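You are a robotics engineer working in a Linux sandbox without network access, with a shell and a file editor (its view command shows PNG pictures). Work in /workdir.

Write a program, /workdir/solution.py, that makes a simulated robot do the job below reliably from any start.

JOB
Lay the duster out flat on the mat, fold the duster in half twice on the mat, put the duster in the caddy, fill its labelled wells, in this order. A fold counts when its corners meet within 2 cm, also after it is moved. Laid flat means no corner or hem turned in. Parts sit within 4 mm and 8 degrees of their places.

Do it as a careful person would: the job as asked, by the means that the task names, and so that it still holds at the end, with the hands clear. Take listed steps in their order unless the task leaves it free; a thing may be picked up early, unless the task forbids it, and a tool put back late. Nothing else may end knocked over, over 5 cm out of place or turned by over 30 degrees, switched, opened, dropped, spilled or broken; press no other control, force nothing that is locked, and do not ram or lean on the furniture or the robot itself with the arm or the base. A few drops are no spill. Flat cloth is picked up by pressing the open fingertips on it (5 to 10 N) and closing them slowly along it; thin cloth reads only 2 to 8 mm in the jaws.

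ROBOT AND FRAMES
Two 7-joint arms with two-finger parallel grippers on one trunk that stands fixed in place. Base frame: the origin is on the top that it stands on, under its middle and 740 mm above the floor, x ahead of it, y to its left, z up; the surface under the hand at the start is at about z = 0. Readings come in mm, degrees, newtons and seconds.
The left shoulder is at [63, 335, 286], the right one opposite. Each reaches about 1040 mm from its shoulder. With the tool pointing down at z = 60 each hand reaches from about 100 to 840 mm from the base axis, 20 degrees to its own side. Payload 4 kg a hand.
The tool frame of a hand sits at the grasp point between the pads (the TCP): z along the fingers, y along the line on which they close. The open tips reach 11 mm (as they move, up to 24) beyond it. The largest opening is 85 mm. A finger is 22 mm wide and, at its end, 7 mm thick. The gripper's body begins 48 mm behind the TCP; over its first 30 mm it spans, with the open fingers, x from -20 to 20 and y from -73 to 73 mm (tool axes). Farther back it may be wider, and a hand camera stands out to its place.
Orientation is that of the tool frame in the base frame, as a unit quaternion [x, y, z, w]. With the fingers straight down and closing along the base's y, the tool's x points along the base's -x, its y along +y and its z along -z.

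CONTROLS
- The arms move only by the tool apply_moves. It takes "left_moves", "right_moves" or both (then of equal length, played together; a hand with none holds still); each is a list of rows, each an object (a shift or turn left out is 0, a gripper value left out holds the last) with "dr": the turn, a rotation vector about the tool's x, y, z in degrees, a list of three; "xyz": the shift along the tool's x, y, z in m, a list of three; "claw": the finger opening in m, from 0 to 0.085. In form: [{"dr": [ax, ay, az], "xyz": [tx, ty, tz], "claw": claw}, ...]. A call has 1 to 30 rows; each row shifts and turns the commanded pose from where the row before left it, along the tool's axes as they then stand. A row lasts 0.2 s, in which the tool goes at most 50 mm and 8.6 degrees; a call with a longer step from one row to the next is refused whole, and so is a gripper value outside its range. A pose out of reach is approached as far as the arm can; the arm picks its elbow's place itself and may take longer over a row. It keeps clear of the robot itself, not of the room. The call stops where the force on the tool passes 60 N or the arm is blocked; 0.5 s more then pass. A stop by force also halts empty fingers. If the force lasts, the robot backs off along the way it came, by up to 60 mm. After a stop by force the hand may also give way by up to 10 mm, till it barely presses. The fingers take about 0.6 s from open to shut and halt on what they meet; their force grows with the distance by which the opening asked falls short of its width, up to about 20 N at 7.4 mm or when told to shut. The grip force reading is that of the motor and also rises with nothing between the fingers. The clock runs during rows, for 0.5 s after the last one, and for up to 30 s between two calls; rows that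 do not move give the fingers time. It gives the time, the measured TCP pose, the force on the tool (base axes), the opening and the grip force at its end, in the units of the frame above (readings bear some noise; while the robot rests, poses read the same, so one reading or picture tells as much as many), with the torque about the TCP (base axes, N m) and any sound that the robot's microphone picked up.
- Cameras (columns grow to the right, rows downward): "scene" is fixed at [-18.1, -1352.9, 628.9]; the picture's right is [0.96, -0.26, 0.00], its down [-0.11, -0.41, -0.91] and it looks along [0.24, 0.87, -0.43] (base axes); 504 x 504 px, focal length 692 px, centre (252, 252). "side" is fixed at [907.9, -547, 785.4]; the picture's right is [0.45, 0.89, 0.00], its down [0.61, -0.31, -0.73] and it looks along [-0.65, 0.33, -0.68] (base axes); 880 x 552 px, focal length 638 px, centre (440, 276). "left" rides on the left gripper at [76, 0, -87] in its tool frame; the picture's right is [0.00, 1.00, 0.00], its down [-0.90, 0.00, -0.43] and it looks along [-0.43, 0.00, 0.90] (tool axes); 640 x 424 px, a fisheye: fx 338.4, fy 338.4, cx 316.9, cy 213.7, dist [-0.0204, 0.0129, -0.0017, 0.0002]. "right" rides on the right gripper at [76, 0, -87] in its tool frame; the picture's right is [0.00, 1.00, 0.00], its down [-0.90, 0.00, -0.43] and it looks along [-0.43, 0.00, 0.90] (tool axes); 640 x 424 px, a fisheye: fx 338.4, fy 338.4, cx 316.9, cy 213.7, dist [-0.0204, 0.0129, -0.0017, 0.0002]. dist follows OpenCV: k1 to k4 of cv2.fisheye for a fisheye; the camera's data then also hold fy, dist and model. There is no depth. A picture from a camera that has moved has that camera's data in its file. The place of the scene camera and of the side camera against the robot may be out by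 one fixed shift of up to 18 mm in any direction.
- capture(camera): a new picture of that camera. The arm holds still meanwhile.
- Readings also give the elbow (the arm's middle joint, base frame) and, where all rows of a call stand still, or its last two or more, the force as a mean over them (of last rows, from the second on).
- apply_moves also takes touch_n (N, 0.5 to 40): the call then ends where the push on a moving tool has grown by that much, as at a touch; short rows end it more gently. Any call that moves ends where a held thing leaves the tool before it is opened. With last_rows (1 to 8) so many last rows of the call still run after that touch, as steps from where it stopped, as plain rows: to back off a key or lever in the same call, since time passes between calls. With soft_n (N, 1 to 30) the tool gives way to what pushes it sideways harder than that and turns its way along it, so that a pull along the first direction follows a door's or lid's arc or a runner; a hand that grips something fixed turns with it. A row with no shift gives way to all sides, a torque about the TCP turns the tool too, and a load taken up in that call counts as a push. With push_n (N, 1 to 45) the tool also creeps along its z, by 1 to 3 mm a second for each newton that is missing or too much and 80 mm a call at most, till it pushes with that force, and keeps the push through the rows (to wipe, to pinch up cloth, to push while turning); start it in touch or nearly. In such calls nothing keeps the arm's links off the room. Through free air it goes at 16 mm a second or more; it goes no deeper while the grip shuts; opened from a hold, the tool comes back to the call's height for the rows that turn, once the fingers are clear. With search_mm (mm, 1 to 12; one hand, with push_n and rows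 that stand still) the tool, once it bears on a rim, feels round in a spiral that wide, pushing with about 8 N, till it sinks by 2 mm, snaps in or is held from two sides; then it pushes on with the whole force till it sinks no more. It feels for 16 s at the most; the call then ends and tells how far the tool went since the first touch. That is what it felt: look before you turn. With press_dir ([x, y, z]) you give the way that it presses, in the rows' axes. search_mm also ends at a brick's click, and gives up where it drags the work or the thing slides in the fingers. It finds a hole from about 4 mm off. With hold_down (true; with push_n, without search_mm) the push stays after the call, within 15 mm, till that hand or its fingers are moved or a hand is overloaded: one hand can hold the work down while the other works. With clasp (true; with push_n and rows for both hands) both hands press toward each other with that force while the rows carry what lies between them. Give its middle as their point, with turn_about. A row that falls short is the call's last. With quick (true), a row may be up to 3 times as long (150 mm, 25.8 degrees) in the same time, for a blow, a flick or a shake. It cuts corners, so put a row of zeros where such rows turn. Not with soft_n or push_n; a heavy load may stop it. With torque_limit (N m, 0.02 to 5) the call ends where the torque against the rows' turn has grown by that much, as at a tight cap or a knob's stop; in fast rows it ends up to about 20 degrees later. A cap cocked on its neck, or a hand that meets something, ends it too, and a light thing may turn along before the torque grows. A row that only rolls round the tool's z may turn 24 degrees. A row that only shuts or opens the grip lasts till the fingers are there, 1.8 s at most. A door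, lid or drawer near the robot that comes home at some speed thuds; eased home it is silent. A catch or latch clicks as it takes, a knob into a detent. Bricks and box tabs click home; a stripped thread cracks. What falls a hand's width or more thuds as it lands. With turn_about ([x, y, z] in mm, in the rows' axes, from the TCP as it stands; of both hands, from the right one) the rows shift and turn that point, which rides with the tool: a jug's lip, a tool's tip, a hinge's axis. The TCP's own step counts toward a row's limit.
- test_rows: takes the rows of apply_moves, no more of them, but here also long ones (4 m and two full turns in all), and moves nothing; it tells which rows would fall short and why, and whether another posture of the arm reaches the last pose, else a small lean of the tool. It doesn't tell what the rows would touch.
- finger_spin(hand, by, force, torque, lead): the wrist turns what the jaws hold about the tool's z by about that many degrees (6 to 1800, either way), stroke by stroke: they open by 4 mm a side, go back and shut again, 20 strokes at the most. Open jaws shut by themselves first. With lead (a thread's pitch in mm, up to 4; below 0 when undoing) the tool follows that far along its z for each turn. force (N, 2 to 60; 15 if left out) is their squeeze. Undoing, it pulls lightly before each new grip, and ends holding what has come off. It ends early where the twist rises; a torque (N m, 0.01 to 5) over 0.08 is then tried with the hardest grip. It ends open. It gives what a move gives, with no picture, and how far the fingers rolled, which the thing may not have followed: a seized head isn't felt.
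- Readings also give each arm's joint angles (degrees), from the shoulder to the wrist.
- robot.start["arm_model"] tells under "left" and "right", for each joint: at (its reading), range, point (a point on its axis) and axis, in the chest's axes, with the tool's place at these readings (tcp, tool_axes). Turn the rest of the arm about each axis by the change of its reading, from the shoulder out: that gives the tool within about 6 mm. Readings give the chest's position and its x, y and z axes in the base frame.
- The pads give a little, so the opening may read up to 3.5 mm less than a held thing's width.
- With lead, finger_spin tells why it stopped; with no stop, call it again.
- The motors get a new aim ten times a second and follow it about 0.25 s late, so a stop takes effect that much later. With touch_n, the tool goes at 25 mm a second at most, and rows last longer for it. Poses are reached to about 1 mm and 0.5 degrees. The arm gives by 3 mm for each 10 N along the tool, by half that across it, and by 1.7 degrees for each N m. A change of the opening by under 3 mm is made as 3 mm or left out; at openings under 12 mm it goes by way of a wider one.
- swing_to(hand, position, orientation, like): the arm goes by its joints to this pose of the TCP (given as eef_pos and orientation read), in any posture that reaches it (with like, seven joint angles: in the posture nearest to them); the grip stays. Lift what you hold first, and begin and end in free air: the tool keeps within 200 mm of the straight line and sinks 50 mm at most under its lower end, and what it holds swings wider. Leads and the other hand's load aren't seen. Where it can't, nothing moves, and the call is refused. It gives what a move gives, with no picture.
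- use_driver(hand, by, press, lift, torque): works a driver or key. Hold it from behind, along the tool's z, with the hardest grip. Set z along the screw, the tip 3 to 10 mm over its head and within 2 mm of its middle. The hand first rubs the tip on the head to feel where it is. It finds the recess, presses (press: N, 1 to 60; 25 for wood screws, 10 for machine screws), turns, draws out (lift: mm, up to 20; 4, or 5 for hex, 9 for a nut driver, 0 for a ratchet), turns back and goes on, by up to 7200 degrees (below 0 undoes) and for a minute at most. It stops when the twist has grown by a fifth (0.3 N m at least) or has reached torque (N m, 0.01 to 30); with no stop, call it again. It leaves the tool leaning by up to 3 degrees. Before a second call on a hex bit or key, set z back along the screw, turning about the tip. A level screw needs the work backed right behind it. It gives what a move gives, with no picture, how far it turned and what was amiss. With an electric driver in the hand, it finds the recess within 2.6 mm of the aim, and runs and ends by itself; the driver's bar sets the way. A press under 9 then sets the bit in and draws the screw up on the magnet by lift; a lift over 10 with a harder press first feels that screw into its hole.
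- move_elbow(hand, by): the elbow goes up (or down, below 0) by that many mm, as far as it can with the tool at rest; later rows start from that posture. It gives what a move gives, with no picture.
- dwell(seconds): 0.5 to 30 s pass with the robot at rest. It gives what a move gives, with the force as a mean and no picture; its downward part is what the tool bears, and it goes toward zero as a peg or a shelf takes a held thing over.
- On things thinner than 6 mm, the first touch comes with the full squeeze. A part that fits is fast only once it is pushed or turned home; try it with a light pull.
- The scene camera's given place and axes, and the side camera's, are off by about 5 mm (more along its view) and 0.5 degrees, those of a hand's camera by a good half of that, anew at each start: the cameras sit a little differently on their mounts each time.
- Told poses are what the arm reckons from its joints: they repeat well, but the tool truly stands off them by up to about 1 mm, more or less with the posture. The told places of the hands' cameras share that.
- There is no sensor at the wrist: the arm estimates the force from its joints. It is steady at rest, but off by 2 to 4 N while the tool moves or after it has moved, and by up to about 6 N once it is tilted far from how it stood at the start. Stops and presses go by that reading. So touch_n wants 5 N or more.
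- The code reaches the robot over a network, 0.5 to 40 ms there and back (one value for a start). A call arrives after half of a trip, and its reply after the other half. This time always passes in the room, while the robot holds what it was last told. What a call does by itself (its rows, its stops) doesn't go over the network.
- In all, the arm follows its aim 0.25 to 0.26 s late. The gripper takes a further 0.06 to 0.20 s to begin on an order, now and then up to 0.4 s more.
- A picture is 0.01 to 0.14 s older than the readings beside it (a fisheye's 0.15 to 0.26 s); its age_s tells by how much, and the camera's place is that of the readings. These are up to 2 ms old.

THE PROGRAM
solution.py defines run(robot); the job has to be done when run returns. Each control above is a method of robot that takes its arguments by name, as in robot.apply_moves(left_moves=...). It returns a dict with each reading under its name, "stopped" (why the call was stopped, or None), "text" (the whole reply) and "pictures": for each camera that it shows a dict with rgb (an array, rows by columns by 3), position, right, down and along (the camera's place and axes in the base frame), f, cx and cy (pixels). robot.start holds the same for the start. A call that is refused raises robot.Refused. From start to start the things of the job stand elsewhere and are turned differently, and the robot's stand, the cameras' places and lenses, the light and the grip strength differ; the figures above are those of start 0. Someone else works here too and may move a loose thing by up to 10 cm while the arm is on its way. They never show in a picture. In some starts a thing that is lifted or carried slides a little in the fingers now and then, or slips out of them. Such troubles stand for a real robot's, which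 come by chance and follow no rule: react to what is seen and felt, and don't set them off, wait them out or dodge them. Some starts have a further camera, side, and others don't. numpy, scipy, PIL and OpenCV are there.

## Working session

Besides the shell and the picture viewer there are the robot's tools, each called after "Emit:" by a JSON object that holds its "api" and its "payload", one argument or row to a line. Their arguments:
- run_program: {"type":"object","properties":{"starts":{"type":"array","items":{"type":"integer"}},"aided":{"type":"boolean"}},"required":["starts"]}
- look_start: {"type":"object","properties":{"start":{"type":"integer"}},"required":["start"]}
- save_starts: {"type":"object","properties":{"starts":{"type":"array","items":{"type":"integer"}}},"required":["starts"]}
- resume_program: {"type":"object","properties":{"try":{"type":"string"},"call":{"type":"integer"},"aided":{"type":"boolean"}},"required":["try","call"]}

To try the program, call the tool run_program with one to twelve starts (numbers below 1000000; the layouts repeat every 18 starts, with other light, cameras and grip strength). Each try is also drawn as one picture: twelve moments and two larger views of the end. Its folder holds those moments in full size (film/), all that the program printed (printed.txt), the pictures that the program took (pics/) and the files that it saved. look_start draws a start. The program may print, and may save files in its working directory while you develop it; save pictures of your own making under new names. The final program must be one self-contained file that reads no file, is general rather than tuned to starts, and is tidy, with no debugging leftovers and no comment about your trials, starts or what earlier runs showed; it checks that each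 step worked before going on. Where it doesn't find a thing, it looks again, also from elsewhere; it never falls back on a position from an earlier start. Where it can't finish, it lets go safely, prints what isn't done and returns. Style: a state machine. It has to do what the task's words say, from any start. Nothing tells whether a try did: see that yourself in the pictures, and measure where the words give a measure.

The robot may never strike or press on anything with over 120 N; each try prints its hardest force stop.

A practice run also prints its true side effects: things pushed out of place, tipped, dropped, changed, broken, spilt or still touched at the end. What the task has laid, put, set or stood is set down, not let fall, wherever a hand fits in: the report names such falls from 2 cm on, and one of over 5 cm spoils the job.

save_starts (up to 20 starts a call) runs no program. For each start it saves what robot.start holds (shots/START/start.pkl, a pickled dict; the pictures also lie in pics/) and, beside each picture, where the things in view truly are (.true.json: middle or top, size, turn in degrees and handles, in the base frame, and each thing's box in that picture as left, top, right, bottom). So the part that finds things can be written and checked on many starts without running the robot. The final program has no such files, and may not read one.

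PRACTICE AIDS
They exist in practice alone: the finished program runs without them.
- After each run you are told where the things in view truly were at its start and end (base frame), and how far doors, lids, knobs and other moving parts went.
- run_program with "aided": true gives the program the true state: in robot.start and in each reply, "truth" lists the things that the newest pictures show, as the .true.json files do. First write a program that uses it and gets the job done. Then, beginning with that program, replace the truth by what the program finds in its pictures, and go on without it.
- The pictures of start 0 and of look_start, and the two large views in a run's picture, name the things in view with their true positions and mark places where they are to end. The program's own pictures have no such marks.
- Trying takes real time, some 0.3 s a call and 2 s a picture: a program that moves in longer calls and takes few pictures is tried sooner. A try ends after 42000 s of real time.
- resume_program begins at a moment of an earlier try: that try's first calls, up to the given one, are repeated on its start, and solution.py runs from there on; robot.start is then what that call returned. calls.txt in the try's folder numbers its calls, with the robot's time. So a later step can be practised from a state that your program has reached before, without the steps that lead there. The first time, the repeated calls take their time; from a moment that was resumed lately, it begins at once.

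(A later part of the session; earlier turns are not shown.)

```bash
cd /workdir && cat src/p4_cloth.py; cat build.py
```

```text
# ---------------------------------------------------------------- the duster

OUTWARD = np.array([[-1.0, -1, 0], [1, -1, 0], [1, 1, 0], [-1, 1, 0]])      # toward each corner
HALF = CLOTH, CLOTH / 2 - 6, 18                   # the folded duster's length and width, and their tolerance
QUARTER = CLOTH / 2 - 2, CLOTH / 2 - 2, 19


class Shape:
    """The duster's outline from above, with its corners at (-u, -v), (+u, -v), (+u, +v) and (-u, +v)."""

    def __init__(self, area, outline):
        self.area, self.outline = area, outline
        turn = wrap(cv2.minAreaRect(outline[:, :2].astype(np.float32))[2], 90)
        diagonals = Rotation.from_euler("z", turn, degrees=True).apply(unit(OUTWARD))
        corners, bluntness = [], []
        for diagonal in diagonals:
            depth = (outline @ diagonal).max() - outline @ diagonal
            corners.append(outline[depth < 1.5].mean(0) + diagonal * 2)
            bluntness.append(np.ptp(outline[depth < 6] @ np.cross(UP, diagonal)))
        self.corners, self.bluntness = np.array(corners), np.array(bluntness)
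        self.middle = self.corners.mean(0)
        self.sides = np.linalg.norm(np.roll(self.corners, -1, 0) - self.corners, axis=1)

    def measures(self, length, width, tolerance):
        """Whether it is a whole rectangle of this size along u and v."""
        return (np.abs(self.sides - [length, width] * 2).max() < tolerance
                and self.area > 0.9 * (length - tolerance / 2) * (width - tolerance / 2))

    def lies_open(self):
        """Whether it lies in one layer on the mat, with no corner turned in."""
        return (self.measures(CLOTH, CLOTH, 50) and span(self.middle, (90, 60)) < 110
                and not np.any((self.bluntness > 23) & (np.minimum(self.sides, np.roll(self.sides, 1)) < CLOTH - 42)))

    def neighbours(self):
        """Places just inside the two points that look most like the ends of one hem; the right one first."""
        steps = np.linalg.norm(np.roll(self.outline, -1, 0) - self.outline, axis=1)
        marks = np.arange(0, steps.sum(), 3.0)
        points = self.outline[np.searchsorted(np.cumsum(steps), marks)]
        back, ahead = (unit(np.roll(points, shift, 0) - points) for shift in (11, -11))
        angles = np.degrees(np.arccos(np.clip((back * ahead).sum(1), -1, 1)))
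        places = points + unit(back + ahead) * 33
        contour = self.outline[:, :2].astype(np.float32)
        tips = [i for i in np.flatnonzero(angles == ndimage.minimum_filter1d(angles, 21, mode="wrap"))
                if angles[i] < 150 and cv2.pointPolygonTest(contour, places[i, :2].tolist(), True) > 8]

        def cost(pair):
            one, other = pair
            hem = abs(wrap(marks[one] - marks[other], steps.sum()))
            return (np.abs(angles[list(pair)] - 88).sum() + 0.3 * abs(hem - CLOTH)
                    + 0.1 * abs(span(points[one], points[other]) - CLOTH) + 0.04 * (points[one] + points[other])[0])

        pairs = [pair for pair in itertools.combinations(tips, 2) if 150 < span(*places[list(pair)]) < CLOTH - 25]
        return sorted(places[list(min(pairs, key=cost))], key=lambda place: place @ along(115)) if pairs else None


def cloth_mask(plan):
    mask = tidy(is_cloth(plan.rgb), 3)
    return cv2.morphologyEx(mask.astype(np.uint8), cv2.MORPH_CLOSE, np.ones((5, 5), np.uint8)) > 0


def find_cloth(view, middle, reach, z):
    """The shape of the duster, lying at about height z, or None."""
    plan = Plan(view, middle, reach, z)
    patches = plan.outlines(cloth_mask(plan))
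    return Shape(*patches[0]) if patches and patches[0][0] > 6000 else None


def cloth_tip(view, middle, reach, z, heading):
    """The point of the duster near a place that lies farthest toward a heading, or None."""
    plan = Plan(view, middle, reach, z, 0.7)
    patches = [points for area, points in plan.outlines(cloth_mask(plan)) if area > 200]
    if not patches:
        return None
    points = np.vstack(patches)
    tip = points[np.argmax(points @ along(heading))]
    return tip if np.abs(tip - middle)[:2].max() < reach - 3 else None


def across(roll, lean_u, lean_v=0.0):
    """Jaws closing along u and the camera toward +v, then leant toward +u and +v and rolled."""
    return tip_over(90, lean_v) * down(90, lean_u, 0) * Rotation.from_euler("z", -roll, degrees=True)


HANGING = down(-10, 28, 175), down(25, 5, 90)      # the left and the right hand, holding the duster up

# The folded duster's way into the tray: its closed corner's place in the tray's frame, and the turn.
INTO_TRAY = (-150, 150, 55, -60), (-90, 95, 65, -80), (-30, 38, 65, -90), (30, -20, 55, -90), (70, -58, 22, -90)

# The second fold turns the strip's end over like a page.  Each entry gives the fingertips' distance
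# along u from the fold, their height, and the arguments of across.
PAGE = {
    "right": [(135, 45, 5, 50, 0), (105, 75, 15, 42, -5), (60, 105, 32, 18, -10), (0, 120, 40, -15, -10),
              (-65, 98, 30, -38, -8), (-112, 55, 20, -45, -5), (-143, 15, 12, -45, 0)],
    "left": [(135, 45, 0, -10, 0), (105, 70, 0, -12, 0), (62, 100, 0, -10, 0), (10, 115, 0, -5, 0),
             (-55, 95, 0, -5, 0), (-106, 55, 0, -5, 0), (-143, 15, 0, -5, 0)],
}
PAGE_V = {"right": 24.0, "left": 148.0}        # each hand's distance from the hems


def page_poses(corner, first, last):
    """Both hands' poses on a part of the way over, given the hems' corner that lies still."""
    return {hand: [by_tips([corner[0] + CLOTH / 2 + u, corner[1] + PAGE_V[hand], z], across(*angles))
                   for u, z, *angles in PAGE[hand][first:last]] for hand in HANDS}


def side_by_side(middle, heading, distance, left, right):
    """Poses for the two hands' fingertips on a level line, the right one toward the heading."""
    half = along(heading) * distance / 2
    return by_tips(middle - half, left), by_tips(middle + half, right)


def both(pairs):
    """Pairs of poses as the arguments of a move."""
    return dict(zip(HANDS, map(list, zip(*pairs))))
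import sys,glob,os,pickle,re
# usage: build.py final | dev [harness] [state.pkl]
parts=''.join(open(f).read().rstrip('\n')+'\n\n\n' for f in sorted(glob.glob('/workdir/src/p*.py'))).rstrip('\n')+'\n'
open('/workdir/main.py','w').write(parts)
if sys.argv[1]=='final': out=parts
else:
    out=parts+'\n\n'+open('/workdir/src/harness.py').read()
    st=open(sys.argv[3],'rb').read() if len(sys.argv)>3 else None
    out+=f'\nSTATE={st!r}\n'
    if len(sys.argv)>2 and sys.argv[2]!='-': out+=open(sys.argv[2]).read()
open('/workdir/solution.py','w').write(out)
compile(out,'solution.py','exec')
```

```bash
cd /workdir && cat src/harness.py; cat sm.sh sc.sh cl.sh sl.sh; ls runs/094_start1 | head -50
```

```text
import pickle, time, json, traceback
STATE=None
_log=open('log.txt','w')
def log(*a): print(*a,file=_log,flush=True)
np.set_printoptions(precision=1,suppress=True,linewidth=200)
_UV=Frame((110,-103,0),-45)
class Spy:
    def __init__(s,r): s.r=r; s.start=r.start; s.Refused=r.Refused; s.n=0; s.last=r.start; s.truth={}; s.note(r.start)
    def note(s,L):
        for t in L.get('truth') or []: s.truth[t['name']+('_top' if 'top' in t else '')]=t
    def __getattr__(s,name):
        def f(**kw):
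            if time.time()-T0>LIMIT or s.n>900: raise SystemError('harness limit')
            try: L=getattr(s.r,name)(**kw)
            except s.r.Refused as e:
                log('REFUSED',name,e); raise
            s.n+=1; s.note(L)
            if name=='capture':
                log(f'#{s.n} capture',kw['camera'],_dust(L)); _items(L,s)
                if False: json.dump(L['truth'],open(f'truth_{s.n:03d}.json','w'))
                return L
            if name=='test_rows': log(f'#{s.n} test',L['text'][:300]); return L
            s.last=L
            hs=[h for h in HANDS if h+'_moves' in kw or kw.get('hand')==h] or HANDS
            for h in hs:
                log(f"#{s.n} t={L['clock']:.1f} {name[:2]} {h[0]} {_UV.from_base(L[h+'_eef_pos'])} F={_UV.turn.inv().apply(L[h+'_wrist_force'])} gap={L[h+'_finger_gap']} J={np.round(L[h+'_joint angles']).astype(int)}",L['stopped'] or '')
            ex=[l for l in L['text'].split('\n') if not re.match(r'(clock|left_|right_|chest|truth)',l)]
            ex=' '.join(ex).strip()
            if ex: log('     >',ex[:400])
            d=_dust(L)
            if d and d!=getattr(s,'_d',None) : log('     ',d)
            s.__dict__['_d']=d
            return L
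        if name.startswith('_'): raise AttributeError(name)
        return f
import re
def _items(L,s):
    seen=s.__dict__.setdefault('_i',{})
    for t in L.get('truth') or []:
        if any(k in t['name'] for k in('oil','polish','grease','brush')) or t['name']=='caddy' and 'centre' in t:
            now=(_UV.from_base(t['centre']),t.get('tilt',0)); was=seen.get(t['name'])
            if was is None or np.abs(was[0]-now[0]).max()>2 or abs(was[1]-now[1])>2: log('      true',t['name'],now[0],'tilt',now[1]); seen[t['name']]=now
def _dust(L):
    for t in L.get('truth') or []:
        if t['name']=='duster':
            c=np.array(t['own_corners']);d=c[:,None]-c[None]
            return f"own {np.round(_UV.from_base(c)).astype(int).tolist()} D {np.linalg.norm(d[...,:2],axis=-1).max():.0f}/{np.linalg.norm(d,axis=-1).max():.0f} open {t['lies_open']} top {t['top_z']}"
    return ''
STOP=None; FIRST=None
def _wrap(name):
    f=globals()[name]
    def g(*a,**k):
        r=f(*a,**k)
        if name=='find_cloth' and r is not None: log('   cloth',np.round(r.corners[:,:2]).astype(int).tolist(),'sides',r.sides,'area',round(r.area/360**2,3),'blunt',r.bluntness)
        elif name in('find_standing','find_lying'): log('  ',name[5:],a[1].width,r[0],round(heading_of(r[1])),round(r[2],2))
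        elif name=='find_held': log('   held',a[1].width,r[0],'was',a[3][0],'tilt',round(math.degrees(math.atan2(r[1][0],-r[1][2])-math.atan2(a[3][1][0],-a[3][1][2])),1))
        elif name=='trace_disc':
            if sys._getframe(1).f_code.co_name not in('<dictcomp>','trace_wells'): log('   disc',a[1],r)
        else: log('  ',name,r)
        return r
    globals()[name]=g
import sys
for _n in('find_cloth','cloth_tip','find_standing','find_lying','find_held','trace_disc','calibrate','find_mat'): _wrap(_n)
def _dump(job):
    d={k:v for k,v in job.__dict__.items() if k not in('arms',)}
    def pl(v): return ('obj',type(v).__name__,v.__dict__) if type(v).__name__ in('Caddy','Shape') else v
    return {k:pl(v) for k,v in d.items()},job.arms.frame.__dict__,job.model
def make(robot):
    robot=Spy(robot); state='survey'
    if STATE:
        state,n,(d,fr,model)=pickle.loads(STATE); robot.start.update(model); robot.n=n
    job=Job(robot); job.model={k:robot.start[k] for k in('arm_model','chest position')}
    if STATE:
        for k,v in d.items():
            if isinstance(v,tuple) and v and isinstance(v[0],str) and v[0]=='obj': o=object.__new__(globals()[v[1]]); o.__dict__=v[2]; v=o
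            setattr(job,k,v)
        job.arms.frame.__dict__=fr
        if 'lead' not in d and job.stage: job.stage+=1
    for nm in [n for n in STATES if hasattr(job,n)]:
        def w(f=getattr(job,nm),nm=nm):
            log(f'== {nm} after call {robot.n} rt={time.time()-T0:.0f} cpu={time.process_time():.0f}')
            d=_dump(job); d=({k:v for k,v in d[0].items() if not callable(v) and k!='troubles'},)+d[1:]
            pickle.dump((nm,robot.n,d),open(f'state_{robot.n:03d}_{nm}.pkl','wb'))
            if nm==STOP: return 'done'
            try: return f()
            except Trouble as t:
                log('!! TROUBLE',t)
                for c in ('side','right'):
                    if SNAP and c in CAMS: robot.capture(camera=c)
                raise
        setattr(job,nm,w)
    return job,FIRST or state
SNAP=False; LIMIT=2600; CAMS=['right']
STATES=['recover','survey','park','smooth','lay_anew','check','spread','fold_once','fold_twice','put_in','fill']
T0=time.time()
def run(robot):
    if 'side' in robot.start.get('pictures',{}) or STATE: CAMS.append('side')
    job,state=make(robot)
    try: job.run(state)
    except Trouble: pass
    except Exception: log(traceback.format_exc())
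    log(f'== end rt={time.time()-T0:.0f}')
def resume(robot,n=None):
    CAMS.append('side'); job,state=make(robot); job.arms.robot.n=n or job.arms.robot.n; return job,job.arms
def guarded(f):
    def run(robot):
        try: f(robot)
        except Exception: log(traceback.format_exc())
    return run
# brief log: states, troubles, findings
grep -E '^==|^!!|^   [a-z]|^      true|Error|File|REFUSED|stopped|short' runs/$1/log.txt | sed -E 's/ +/ /g; s/\[ /[/g; s/J=\[[^]]*\]//; s/(left|right) joints allow.*//' | cut -c1-${2:-150} | head -${3:-150}
# cloth summary: last own-corner reading before each cloth finding / state
for r in "$@"; do echo "--- $r"; awk '/own \[\[/{sub(/.*own /,""); o=$0} /^   cloth \[/{gsub(/ +/," "); print "   saw" substr($0,7); print "   own " o} /^==/{if($2!="park"&&$2!="fill")print $2,$5,$6} /^!!/{print}' runs/$r/log.txt | sed -E 's/, /,/g; s/\[ /[/g; s/ open.*//; s/area.*blunt/b/' | cut -c1-170; done
R=${1:-$(ls runs | tail -1)}; grep -v -E 'joints allow|true' runs/$R/log.txt | sed -E 's/ +/ /g; s/\[ /[/g; s/, /,/g; s/J=\[[^]]*\]//; s/ open.*//; s/F=\[[^]]*\]//' | grep -v -E 'capture (scene|side)' | cut -c1-140
# compact log: sl.sh RUN [grep-v pattern]
cat runs/$1/log.txt | grep -v 'joints allow' | sed -E 's/ +/ /g; s/\[ /[/g; s/capture right own.*/cap/' | cut -c1-${2:-150}
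calls.txt
film
film.png
log.txt
pics
printed.txt
solution.py
state_000_survey.pkl
state_011_park.pkl
state_021_recover.pkl
state_029_park.pkl
state_041_park.pkl
state_053_park.pkl
state_065_spread.pkl
state_081_smooth.pkl
```

```bash
cd /workdir && cat src/p2_view.py src/p3_items.py
```

```text
# ---------------------------------------------------------------- pictures

class View:
    """A picture of a hand camera, placed in the work frame.

    mount is how the camera truly sits: a shift (mm) and a turn (degrees) in its own axes.
    white is the colour of the lit table, by which the colours are divided.
    """

    def __init__(self, picture, frame, mount=np.zeros(6), white=np.ones(3)):
        self.picture = picture
        told = Rotation.from_matrix(np.array([picture["right"], picture["down"], picture["along"]]).T)
        self.place = frame.from_base(picture["position"] + told.apply(mount[:3]))
        self.axes = (frame.turn.inv() * told * Rotation.from_rotvec(mount[3:], degrees=True)).as_matrix()
        self.focal = np.array([picture["f"], picture.get("fy", picture["f"])])
        self.centre = np.array([picture["cx"], picture["cy"]])
        self.white = np.asarray(white, np.float32)

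    def rgb(self):
        return cv2.GaussianBlur(np.asarray(self.picture["rgb"], np.float32), (0, 0), 0.7) / self.white

    def _radius(self, angle):
        """How far from the centre, in focal lengths, a ray at this angle to the axis lands."""
        if self.picture.get("model") != "fisheye":
            return np.tan(np.minimum(angle, 1.4))
        return angle * np.polyval([*self.picture["dist"][::-1], 1.0], angle ** 2)

    def pixels(self, points):
        local = (np.asarray(points, float) - self.place) @ self.axes
        off = np.hypot(local[..., 0], local[..., 1]) + 1e-9
        scale = self._radius(np.arctan2(off, local[..., 2])) / off
        return self.centre + self.focal * local[..., :2] * scale[..., None]

    def rays(self, pixels):
        flat = (np.asarray(pixels, float) - self.centre) / self.focal
        off = np.linalg.norm(flat, axis=-1, keepdims=True) + 1e-12
        table = np.linspace(0, 1.4, 1400)
        angle = np.interp(off, self._radius(table), table)
        return np.concatenate([flat / off * np.sin(angle), np.cos(angle)], -1) @ self.axes.T

    def hits(self, pixels, z):
        """Where the rays through pixels meet the level z."""
        rays = self.rays(pixels)
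        return self.place + rays * ((z - self.place[2]) / np.minimum(rays[..., 2:], -1e-3))

    def sample(self, layer, points, outside):
        """What a layer of the picture holds where the points of a grid are seen."""
        pixels = self.pixels(points).astype(np.float32)
        return cv2.remap(layer, pixels, None, cv2.INTER_LINEAR, borderValue=(outside,) * 3)

    def colours(self, points):
        return self.sample(self.rgb, points, math.nan)

    def paints(self):
        """For each paint of the items, where the picture shows it."""
        red, green, blue = np.moveaxis(self.rgb, -1, 0)
        masks = {"red": (red > 1.7 * green) & (red > 1.5 * blue) & (red > 0.22),
                 "blue": (blue > 1.5 * green) & (blue > 1.9 * red) & (blue > 0.22),
                 "green": (green > 1.3 * red + 0.02) & (green > 1.2 * blue),
                 "wood": (red > 1.12 * green) & (red < 1.65 * green) & (blue > 0.55 * green)
                 & (blue < 0.92 * green) & (red > 0.27),
                 "dark": (self.rgb.max(-1) < 0.37) & (green < 1.3 * red + 0.02)}
        return {paint: cv2.GaussianBlur(mask.astype(np.float32), (0, 0), 1.0) for paint, mask in masks.items()}

    def edges(self):
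        """How clear an edge, from 0 to 1, runs across the picture at each pixel, and up and down it.

        A change of hue counts for more than one of brightness, which may be a shadow's.
        """
        tones = np.log(self.rgb + 0.1)
        tones = 1.8 * (tones - 0.67 * tones.mean(-1, keepdims=True))
        slopes = (ndimage.gaussian_filter(tones, (1, 1, 0), order=order) for order in ((1, 0, 0), (0, 1, 0)))
        return [np.tanh(np.linalg.norm(slope, axis=-1) / 0.16) for slope in slopes]

    def aim(self, z=0.0):
        return self.hits(self.centre, z)


class Plan:
    """A square of a view redrawn as seen from straight above: rows along u, columns along v."""

    def __init__(self, view, middle, reach, z, pitch=1.0):
        self.pitch, self.z = pitch, z
        self.corner = np.array(middle[:2], float) - reach
        cells = np.arange(int(2 * reach / pitch))
        self.points = self.place(np.stack(np.meshgrid(cells, cells, indexing="ij"), -1))
        self.rgb = view.colours(self.points)
        self.seen = ~np.isnan(self.rgb[..., 0])
        self.rgb[~self.seen] = 0

    def place(self, cells):
        level = self.corner + np.asarray(cells, float) * self.pitch
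        return np.concatenate([level, np.full((*level.shape[:-1], 1), self.z)], -1)

    def outlines(self, mask):
        """The outlines of the patches of a mask as (area, points), the largest first."""
        found = cv2.findContours(mask.astype(np.uint8), cv2.RETR_EXTERNAL, cv2.CHAIN_APPROX_NONE)[0]
        return sorted(((cv2.contourArea(c) * self.pitch ** 2, self.place(c[:, 0, ::-1])) for c in found),
                      key=lambda patch: -patch[0])


def tidy(mask, size=3):
    disc = cv2.getStructuringElement(cv2.MORPH_ELLIPSE, (size, size))
    return cv2.morphologyEx(mask.astype(np.uint8), cv2.MORPH_OPEN, disc) > 0


def is_mat(rgb):
    red, green, blue = np.moveaxis(rgb, -1, 0)
    return (green > 1.35 * red + 0.02) & (blue < 1.45 * green) & (green < 0.7)


def is_cloth(rgb):
    red, green, blue = np.moveaxis(rgb, -1, 0)
    return (blue < 0.8 * green - 0.02) & (red > 1.02 * green) & (red > 0.13)


def fit_line(points, tolerance=2.0):
    """The level line that most of the points lie on: a point of it, its direction, their share."""
    points = np.asarray(points, float)[:, :2]
    picks = points[np.linspace(0, len(points) - 1, min(len(points), 24)).astype(int)]
    best = np.ones(len(points), bool)
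    count = 0
    for a, b in itertools.combinations(picks, 2):
        if span(a, b) > 8:
            near = np.abs((points - a) @ along(heading_of(b - a) + 90)[:2]) < tolerance
            if near.sum() > count:
                best, count = near, near.sum()
    middle = points[best].mean(0)
    return at(middle, 0), at(np.linalg.svd(points[best] - middle, full_matrices=False)[2][0], 0), best.mean()


def crossing(one, other):
    (a, da, _), (b, db, _) = one, other
    return a + da * np.cross(b - a, db)[2] / np.cross(da, db)[2]


def fit_sides(outline, depth):
    """Lines along the four sides of a four-sided outline, those facing about -v, +u, +v and -u."""
    angle = wrap(cv2.minAreaRect(outline[:, :2].astype(np.float32))[2], 90)
    normals = np.array([along(angle + turn) for turn in (-90, 0, 90, 180)])
    heights = outline @ normals.T
    depths = heights.max(0) - heights
    return [fit_line(outline[(depths.argmin(1) == side) & (depths[:, side] < depth)]) for side in range(4)]


def corners_of(sides):
    """The corners at (-u, -v), (+u, -v), (+u, +v) and (-u, +v)."""
    return np.array([crossing(sides[i - 1], sides[i]) for i in range(4)])


def find_mat(view):
    """The middle of the mat and the heading of an edge, or None."""
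    plan = Plan(view, view.aim(), 600, MAT_TOP, 2.0)
    patches = [points for area, points in plan.outlines(tidy(is_mat(plan.rgb), 7)) if area > 20000]
    if not patches:
        return None
    sides = fit_sides(np.vstack(patches), 10)
    corners = corners_of(sides)
    edges = np.roll(corners, -1, 0) - corners
    lengths = np.linalg.norm(edges, axis=1)
    if lengths.min() < CLOTH or np.ptp(lengths) > 0.06 * lengths.max():
        return None
    first = heading_of(edges[0])
    return corners.mean(0), first + np.mean([wrap(heading_of(edge) - first, 90) for edge in edges])


# ---------------------------------------------------------------- the caddy

class Caddy:
    """Where the caddy stands: the middle of its tray and the heading of its row of wells."""

    TRAY = 112.0                 # half the tray's inner width
    FLOOR, TOP = 4.0, 26.0
    ROW = 159.0                  # the wells' row lies this far to the left of the tray's middle
    WELLS = {"oil": (-85.8, 38.0), "polish": (-21.8, 55.0), "grease": (39.2, 32.0), "brush": (90.4, 29.0)}

    def __init__(self, middle, heading):
        self.middle, self.heading = at(middle, 0), heading

    def place(self, ahead, left, z=0.0):
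        return self.middle + along(self.heading) * ahead + along(self.heading + 90) * left + UP * z

    def local(self, points):
        return (points - self.middle) @ np.array([along(self.heading), along(self.heading + 90), UP]).T

    def well(self, name):
        return self.place(self.WELLS[name][0], self.ROW, self.TOP)

    def distance(self, points):
        """The level distance of points from the caddy's outline, below 0 inside it."""
        over = np.abs(self.local(points)[..., :2] - [0, 39]) - [116, 155]
        return np.linalg.norm(np.maximum(over, 0), axis=-1) + np.minimum(over.max(-1), 0)

    @classmethod
    def through(cls, wells):
        """The caddy that has its wells, two at least, at the given places."""
        offsets = [cls.WELLS[name][0] for name in wells]
        row, start = np.polyfit(offsets, np.array(list(wells.values())), 1)
        heading = heading_of(row)
        start += (row - along(heading)) * np.mean(offsets)
        return cls(start - along(heading + 90) * cls.ROW, heading)


def trace_disc(view, middle, diameter):
    """The middle of a level disc near a point that is darker than its surroundings, or None."""
    spokes = np.array([along(angle) for angle in np.arange(0, 360, 6.0)])
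    terms = np.c_[spokes[:, :2], np.ones(len(spokes))]
    pixel = max(0.5, np.linalg.norm(view.place - middle) / view.focal[0])
    for width in (min(7.0, 0.3 * diameter), 2 + 1.5 * pixel):
        radii = diameter / 2 + np.arange(-width, width + 0.1, 0.2)
        grey = view.colours(middle + spokes[:, None] * radii[:, None]).min(-1)
        good = ~np.isnan(grey).any(1) & (grey[:, 0] < 0.65 * grey[:, -1])
        rise = ndimage.gaussian_filter1d(np.nan_to_num(grey), 3, axis=1, order=1, mode="nearest")
        peak = np.maximum(rise - 0.6 * rise.max(1, keepdims=True), 0) + 1e-12
        edge = peak @ radii / peak.sum(1)
        for tolerance in (3.0, 2 * pixel, 1.4 * pixel, pixel):
            if good.mean() < 0.55:
                return None
            fit = np.linalg.lstsq(terms[good], edge[good], rcond=None)[0]
            good &= np.abs(terms @ fit - edge) < tolerance + span(fit, (0, 0)) ** 2 / diameter
        middle = middle + at(fit, 0)
    return middle if abs(2 * fit[2] - diameter) < 3 + 2 * pixel else None


def trace_wells(view, caddy):
    traced = {name: trace_disc(view, caddy.well(name), size) for name, (_, size) in Caddy.WELLS.items()}
    return {name: middle for name, middle in traced.items() if middle is not None}


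def find_wells(view, least=3):
    """The middles of the open wells by name; empty where fewer than least are seen."""
    plan = Plan(view, view.aim(Caddy.TOP), 450, Caddy.TOP)
    grey = plan.rgb.mean(-1)
    around = cv2.morphologyEx(grey, cv2.MORPH_CLOSE, np.ones((65, 65), np.uint8))
    holes = []
    for share in (0.55, 0.4, 0.25):
        for area, points in plan.outlines(tidy(plan.seen & (grey < share * around), 9)):
            middle, radius = cv2.minEnclosingCircle(points[:, :2].astype(np.float32))
            if 11 < radius < 32 and area > 0.75 * math.pi * radius ** 2:
                if all(span(middle, other) > 8 for other, _ in holes):
                    holes.append((at(middle, Caddy.TOP), 2 * radius))
    best = {}
    for pair in itertools.permutations(holes, 2):
        for names in itertools.combinations(Caddy.WELLS, 2):
            offsets, sizes = zip(*(Caddy.WELLS[name] for name in names))
            if (abs(span(pair[0][0], pair[1][0]) - (offsets[1] - offsets[0])) < 5
                    and all(abs(hole[1] - size) < 6 for hole, size in zip(pair, sizes))):
                traced = trace_wells(view, Caddy.through({n: hole[0] for n, hole in zip(names, pair)}))
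                if len(traced) > len(best):
                    best = traced
    return best if len(best) >= least else {}


def calibrate(pictures, frame):
    """How the camera sits on its mount, from the wells seen from several sides, and the misfit in mm."""
    sightings = []
    for picture in pictures:
        view = View(picture, frame)
        wells = find_wells(view)
        if wells:
            sightings.append((picture, list(wells), view.pixels(list(wells.values()))))
            caddy = Caddy.through(wells)
    if len(sightings) < 3:
        return np.zeros(6), math.inf

    def misses(unknown):
        moved = Caddy(caddy.middle[:2] + unknown[6:8], caddy.heading + unknown[8])
        found = [View(picture, frame, unknown[:6]).hits(pixels, Caddy.TOP) - [moved.well(n) for n in names]
                 for picture, names, pixels in sightings]
        return np.r_[np.vstack(found)[:, :2].ravel(), unknown[:6] * [0.15, 0.15, 0.1, 1, 1, 1]]

    best = optimize.least_squares(misses, np.zeros(9))
    return best.x[:6], math.sqrt(np.mean(best.fun[:-6] ** 2))


def table_colour(views, caddy):
    """The colour of the lit table behind the wells."""
    grid = np.array([[caddy.place(ahead, left) for ahead in range(-110, 111, 5)] for left in range(215, 300, 5)])
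    colours = np.vstack([view.colours(grid).reshape(-1, 3) for view in views])
    colours = colours[~np.isnan(colours[:, 0])]
    light = colours.sum(1)
    low, high = np.percentile(light, [70, 90])
    return np.median(colours[(light >= low) & (light <= high)], 0)
# ---------------------------------------------------------------- the things for the wells

@dataclasses.dataclass(frozen=True)
class Item:
    """A round thing: its size, the height to grip it at and its painted bands."""

    width: float
    height: float
    grip: float
    bands: tuple        # (paint, from, to, radius, whether its upper face shows)
    rings: tuple        # (height, radius) of its ends and of the edges between its colours


ITEMS = {
    "polish": Item(52, 46, 46, (("blue", 6, 46, 26, True),),
                   ((5.5, 25.5), (31, 25.5), (33, 26), (46, 26))),
    "grease": Item(30, 80, 54, (("green", 0, 28, 14, False), ("dark", 61, 80, 15, True)),
                   ((0.5, 14), (29, 14), (58, 14), (61, 15), (80, 15))),
    "brush": Item(26, 106, 66, (("wood", 0, 66, 13, False), ("dark", 79, 106, 12.5, True)),
                  ((0, 13), (66.5, 13), (79.5, 12.6), (104, 12.6))),
    "oil": Item(35, 108, 62, (("red", 29, 62, 17.5, False), ("red", 75, 89, 7, True)),
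                ((0, 17.5), (29, 17.7), (62.5, 17.7), (75, 7), (89, 7))),
}


def unit(vectors):
    return vectors / (np.linalg.norm(vectors, axis=-1, keepdims=True) + 1e-9)


def ring(radius, angles, height):
    return [at(along(angle) * radius, height) for angle in angles]


def facing_frames(view, points, axes):
    """For each axis through a point, axes that run toward the camera, sideways and along it."""
    sight = view.place - points
    front = unit(sight - axes * (sight * axes).sum(-1, keepdims=True))
    return np.stack([front, np.cross(axes, front), axes], 1)


def painted(view, paint, feet, frames, marks):
    """For each pose, the share of the marks that are seen on a paint."""
    return view.sample(view.paints[paint], feet[:, None] + np.array(marks) @ frames, 0.0).mean(1)


def band_contrast(view, band, feet, axes):
    """For each pose, how much more of a band's paint lies inside its outline than around it.

    Also gives the band's apparent size as a weight.
    """
    paint, start, end, radius, capped = band
    sight = view.place - (feet + axes * end)
    distance = np.linalg.norm(sight, axis=-1)
    facing = (sight * axes).sum(-1) / distance
    share = functools.partial(painted, view, paint, feet, facing_frames(view, feet + axes * end, axes))
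    heights = np.linspace(start + 3, end - 2, 4)
    weight = (end - start) * 2 * radius * np.sqrt(1 - np.minimum(facing ** 2, 1))
    total = weight * (share([m for z in heights for m in ring(radius, (-55, -20, 20, 55), z)])
                      - share([m for z in heights for m in ring(radius + 3.5, (-90, 90), z)]))
    if capped:
        face = math.pi * radius ** 2 * np.maximum(facing, 0)
        total += face * (share(ring(radius - 3, range(0, 360, 45), end))
                         - share(ring(radius + 3.5, range(90, 271, 30), end)))
        weight = weight + face
    return total / distance, weight / distance


def likeness(views, item, feet, axes):
    """How well, up to 1, the views show an item with its foot and axis at each of these poses."""
    def overall(shares):
        return (shares.mean(0) + shares.min(0)) / 2

    found = np.array([[band_contrast(view, band, feet, axes) for view in views] for band in item.bands])
    totals, weights = found[:, :, 0], found[:, :, 1]
    return (overall(totals.sum(1) / (weights.sum(1) + 0.1)) + overall(totals / (weights + 0.1)).max(0)) / 2


def distinctness(views, item, feet, axes):
    """For each pose, how clearly, up to 1, the colour changes across the item's flanks and rings."""
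    flanks = [(z, radius) for (low, radius), (high, upper) in zip(item.rings, item.rings[1:])
              if abs(upper - radius) < 2 for z in np.arange(low + 3, high - 1, 8)]
    pairs = ([[mark for z, radius in flanks for mark in ring(radius + off, (-90, 90), z)] for off in (-3, 3)],
             [[mark for z, radius in item.rings for mark in ring(radius, (-40, 0, 40), z + off)] for off in (-4, 4)])
    found = []
    for view, pair in itertools.product(views, pairs):
        frames = facing_frames(view, feet + axes * item.height / 2, axes)
        one, other = (np.log(view.colours(feet[:, None] + np.array(marks) @ frames) + 0.1) for marks in pair)
        found.append(np.nan_to_num(np.tanh(np.linalg.norm(one - other, axis=-1) / 0.6)).mean(1))
    return np.mean(found, 0)


def level_grid(middle, reach, pitch):
    steps = np.arange(-reach, reach + pitch / 2, pitch)
    return np.stack(np.meshgrid(steps, steps, [0.0]), -1).reshape(-1, 3) + middle


def find_standing(views, item, middle, reach, ground):
    """The likeliest foot and axis of an upright item, and its likeness; ground gives the height at places."""
    for reach, pitch in ((reach, 4.0), (5.0, 0.5)):
        feet = level_grid(middle, reach, pitch)
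        feet[:, 2] = ground(feet)
        scores = np.concatenate([likeness(views, item, some, np.tile(UP, (len(some), 1)))
                                 for some in np.array_split(feet, len(feet) // 8000 + 1)])
        near = (scores > scores.max() - 0.03) & (np.linalg.norm(feet - feet[scores.argmax()], axis=1) < 6)
        middle = feet[near].mean(0)
    return middle, UP, scores.max()


def find_lying(views, item, middle, reach, ground):
    """The same for an item that lies on its side."""
    paint, start, end, radius, _ = item.bands[0]
    steps = np.arange(-reach, reach + 1, 4.0)
    cells = np.stack([*np.meshgrid(steps, steps), np.zeros((len(steps),) * 2)], -1) + middle
    cells[..., 2] = ground(cells) + item.width / 2
    seen = np.mean([view.sample(view.paints[paint], cells, 0.0) for view in views], 0)
    blobs = ndimage.gaussian_filter(seen, radius / 8) - ndimage.gaussian_filter(seen, radius / 2)
    centres = cells.reshape(-1, 3)[np.argsort(-blobs, axis=None)[:250]]
    headings = np.arange(0, 360, 12.0)
    for _ in range(2):
        axes = np.repeat([along(heading) for heading in headings], len(centres), 0)
        feet = np.tile(centres, (len(headings), 1)) - axes * (start + end) / 2
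        scores = likeness(views, item, feet, axes) + distinctness(views, item, feet, axes)
        scores -= 0.15 * (ground(feet) != ground(feet + axes * item.height))
        near = (scores > scores.max() - 0.02) & (axes @ axes[scores.argmax()] > 0.95)
        near &= np.linalg.norm(feet - feet[scores.argmax()], axis=1) < 12
        foot, axis = feet[near].mean(0), unit(axes[near].mean(0))
        centres = level_grid(foot + axis * (start + end) / 2, 7, 1.0)
        headings = heading_of(axis) + np.arange(-12, 13, 2.0)
    return foot, axis, likeness(views, item, foot[None], axis[None])[0]


def find_item(views, item, middle, reach, ground):
    """An item's foot and axis, its likeness, and by how much standing or lying leads over the other."""
    poses = [find(views, item, middle, reach, ground) for find in (find_standing, find_lying)]
    standing, lying = (score + distinctness(views, item, foot[None], axis[None])[0] for foot, axis, score in poses)
    lead = standing - lying + (0.35 if item.height < item.width else 0.03)
    return *poses[int(lead < 0)], abs(lead)


def edge_match(view, item, feet, axes, blur):
    """For each pose of an item that runs up and down in the picture, how well edges lie on its outline."""
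    level, upright = (cv2.GaussianBlur(edges, (0, 0), blur) for edges in view.edges)
    frames = facing_frames(view, feet, axes)

    def found(edges, marks):
        return view.sample(edges, feet[:, None] + np.array(marks) @ frames, 0.0).mean(1)

    distance = np.median(np.linalg.norm(np.cross(view.place - feet, axes), axis=-1))
    flank = math.degrees(math.acos(min(0.9, item.width / 2 / distance)))
    sides = [mark for (low, radius), (high, upper) in zip(item.rings, item.rings[1:]) if abs(upper - radius) < 2
             for z in np.arange(low + 2, high - 1, 4) for mark in ring(radius, (-flank, flank), z)]
    total = 2 * found(upright, sides)
    for height, radius in item.rings:
        total += found(level, ring(radius, range(-48, 49, 8), height))
    for sign, (height, radius) in ((-1, item.rings[0]), (1, item.rings[-1])):
        faced = sign * ((view.place - feet - axes * height) * axes).sum(-1) > 0
        total += faced * found(level, ring(radius, range(132, 229, 8), height))
    paint, start, end, radius, _ = item.bands[0]
    within, beyond = (found(view.paints[paint], [mark for z in heights for mark in ring(radius, (-25, 25), z)])
                      for heights in (np.linspace(start + 3, end - 3, 6), [start - 7, start - 14]))
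    aslant = np.linalg.norm(np.cross(unit(view.place - feet - axes * item.grip), axes), axis=-1)
    return (total / (len(item.rings) + 3) + 0.15 * within - 0.3 * beyond) * np.minimum(aslant / 0.2, 1)


def find_held(view, item, pose, hold):
    """How an item sits between the fingers now, given how it sat: its foot and axis in the tool frame."""
    place, rot = pose
    foot, axis = hold
    pivot = foot - axis * (foot @ axis)
    ways = np.array([np.cross([0, 1, 0], axis), -axis])
    best = np.array([0.0, 9.0, 0.0])
    for pitch, counts, blur in ((1.5, (8, 12, 14), 2.2), (0.4, (8, 14, 8), 0.6)):
        ranges = [np.arange(-count, count + 1) * pitch * scale for count, scale in zip(counts, (1, 1, 1.4))]
        changes = np.stack(np.meshgrid(*ranges), -1).reshape(-1, 3) + best
        turns = Rotation.from_euler("y", changes[:, 2:], degrees=True)
        feet, axes = pivot + turns.apply(foot - pivot) + changes[:, :2] @ ways, turns.apply(axis)
        scores = edge_match(view, item, place + rot.apply(feet), rot.apply(axes), blur)
        scores -= (feet * -axes).sum(-1) > item.height + 18
        chosen = np.argmax(scores - np.abs(changes) @ [0.006, 0.001, 0.002] + 0.015 * np.minimum(changes[:, 1], 0))
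        best = changes[chosen]
    return feet[chosen], axes[chosen]


# ---------------------------------------------------------------- room for the hand

def box_points(middle, half):
    axes = [np.linspace(-size, size, int(size / 5) + 2) for size in half]
    grid = np.stack(np.meshgrid(*axes), -1).reshape(-1, 3)
    return grid[np.isclose(np.abs(grid), half).any(1)] + middle


@functools.cache
def hand_points(gap):
    """Points on the outside of a hand, in its tool frame."""
    wrist = [at(along(angle) * 44, z) for angle in range(0, 360, 20) for z in range(-330, -90, 15)]
    fingers = [box_points([0, side * (gap / 2 + 5), -8], [11, 5, 31]) for side in (-1, 1)]
    return np.vstack([*fingers, wrist, box_points([0, 0, -42], [15, 40 + gap / 3, 10]),
                      box_points([0, 0, -76], [20, 64 + gap / 9, 26]), box_points([81, 0, -97], [25, 21, 20]),
                      box_points([58, 0, -128], [22, 8, 22]), box_points([56, 0, -195], [18, 47, 20])])


def item_points(item, foot, axis):
    """Points on the outside of an item."""
    turn = Rotation.align_vectors([axis], [UP])[0]
    return foot + turn.apply([mark for z in np.linspace(0, item.height, 6)
                              for mark in ring(item.width / 2, range(0, 360, 30), z)])


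def room(points, posts, caddy, heap):
    """The least distance of points from upright posts (foot, radius, height), the caddy and the wall.

    heap is how high the duster rises in the caddy's tray.
    """
    def outside(level, above):
        return np.where((level > 0) & (above > 0), np.hypot(level, above), np.maximum(level, above)).min()

    heights = points[:, 2]
    gaps = [outside(np.linalg.norm((points - foot)[:, :2], axis=1) - radius, heights - height)
            for foot, radius, height in posts]
    in_tray = np.abs(caddy.local(points)[:, :2]).max(1) - Caddy.TRAY
    rim = np.maximum(caddy.distance(points), -in_tray)
    return min(*gaps, outside(rim, heights - Caddy.TOP), outside(in_tray, heights - heap),
               WALL - points[:, 1].max())
```

```bash
cd /workdir && python build.py dev - runs/094_start1/state_081_smooth.pkl && sed -i 's/^STOP=None/STOP="fold_once"/' solution.py && tail -5 runs/094_start1/calls.txt | cut -c1-150; sed -n 78,84p runs/094_start1/calls.txt | cut -c1-120
```

```text
104 207.8 s apply_moves
105 209.9 s apply_moves
106 209.9 s capture
107 210.0 s capture
108 210.0 s capture
78 147.9 s apply_moves
79 150.8 s apply_moves
80 150.8 s capture
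81 152.5 s swing_to
82 155.9 s apply_moves
83 158.8 s apply_moves
84 161.5 s apply_moves
```

Emit:
{"api": "resume_program", "payload": {
  "try": "094_start1",
  "call": 81,
  "aided": true
}}

```text
start 1: the program ran to its end; ended at 486 s after 155 calls; force stops 0; side effects: none; picture: runs/098_start1/film.png
truly, at the start (base frame, mm): duster middle [382.0, -490.0, 17.0], its own corners [[236.0, -496.0, 12.0], [374.0, -643.0, 5.0], [495.0, -536.0, 5.0], [372.0, -345.0, 5.0]], 35% lying open; mat top [110.0, -103.0, 2.0], turned 45.0 degrees; caddy top [380.0, -489.0, 4.0], turned 42.0 degrees; caddy middle [409.0, -463.0, 13.0], turned -48.0 degrees; tool oil dropper middle [330.0, -268.0, 54.0], turned 175.0 degrees; polish tin middle [479.0, -222.0, 23.0], turned -167.0 degrees; grease stick middle [225.0, -404.0, 40.0], turned 19.0 degrees; round brush middle [272.0, -333.0, 53.0], turned -34.0 degrees; spark plug socket middle [641.0, -623.0, 32.0], turned -66.0 degrees; deep twenty-four socket middle [585.0, -682.0, 33.0], turned -57.0 degrees; drive adaptor middle [705.0, -565.0, 20.0], turned -58.0 degrees; short thirty-two socket middle [524.0, -744.0, 19.0], turned 151.0 degrees; tall socket extension middle [639.0, -740.0, 63.0], turned -75.0 degrees; deep twenty-seven socket middle [699.0, -679.0, 33.0], turned -60.0 degrees; short twenty-four socket middle [756.0, -619.0, 19.0], turned 175.0 degrees; deep eighteen socket middle [576.0, -797.0, 33.0], turned 165.0 degrees
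truly, at the end (base frame, mm): duster middle [135.0, -34.0, 10.0], its own corners [[10.0, -164.0, 14.0], [259.0, -59.0, 3.0], [162.0, 72.0, 4.0], [257.0, -174.0, 3.0]], 44% lying open; mat top [110.0, -103.0, 2.0], turned 45.0 degrees; caddy top [380.0, -489.0, 4.0], turned 42.0 degrees; caddy middle [409.0, -463.0, 13.0], turned -48.0 degrees; tool oil dropper middle [662.0, -214.0, 54.0], turned 160.0 degrees; polish tin middle [671.0, -304.0, 23.0], turned -166.0 degrees; grease stick middle [542.0, -165.0, 40.0], turned -71.0 degrees; round brush middle [611.0, -164.0, 53.0], turned -48.0 degrees
smooth: the duster does not lie flat
lay_anew: a move was stopped: stopped in row 2 (left hand): the held thing left the tool; the commanded pose is now the measured one
lay_anew: the duster does not lie open
lay_anew: a move was stopped: stopped in row 7 (right hand): the held thing left the tool; the commanded pose is now the measured one
lay_anew: the duster does not lie open
lay_anew: the duster's corners cannot be reached
Not done: lay the duster flat, fold it once, fold it again, put it in the caddy, put the oil in its well, put the polish in its well, put the grease in its well, put the brush in its well.
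```

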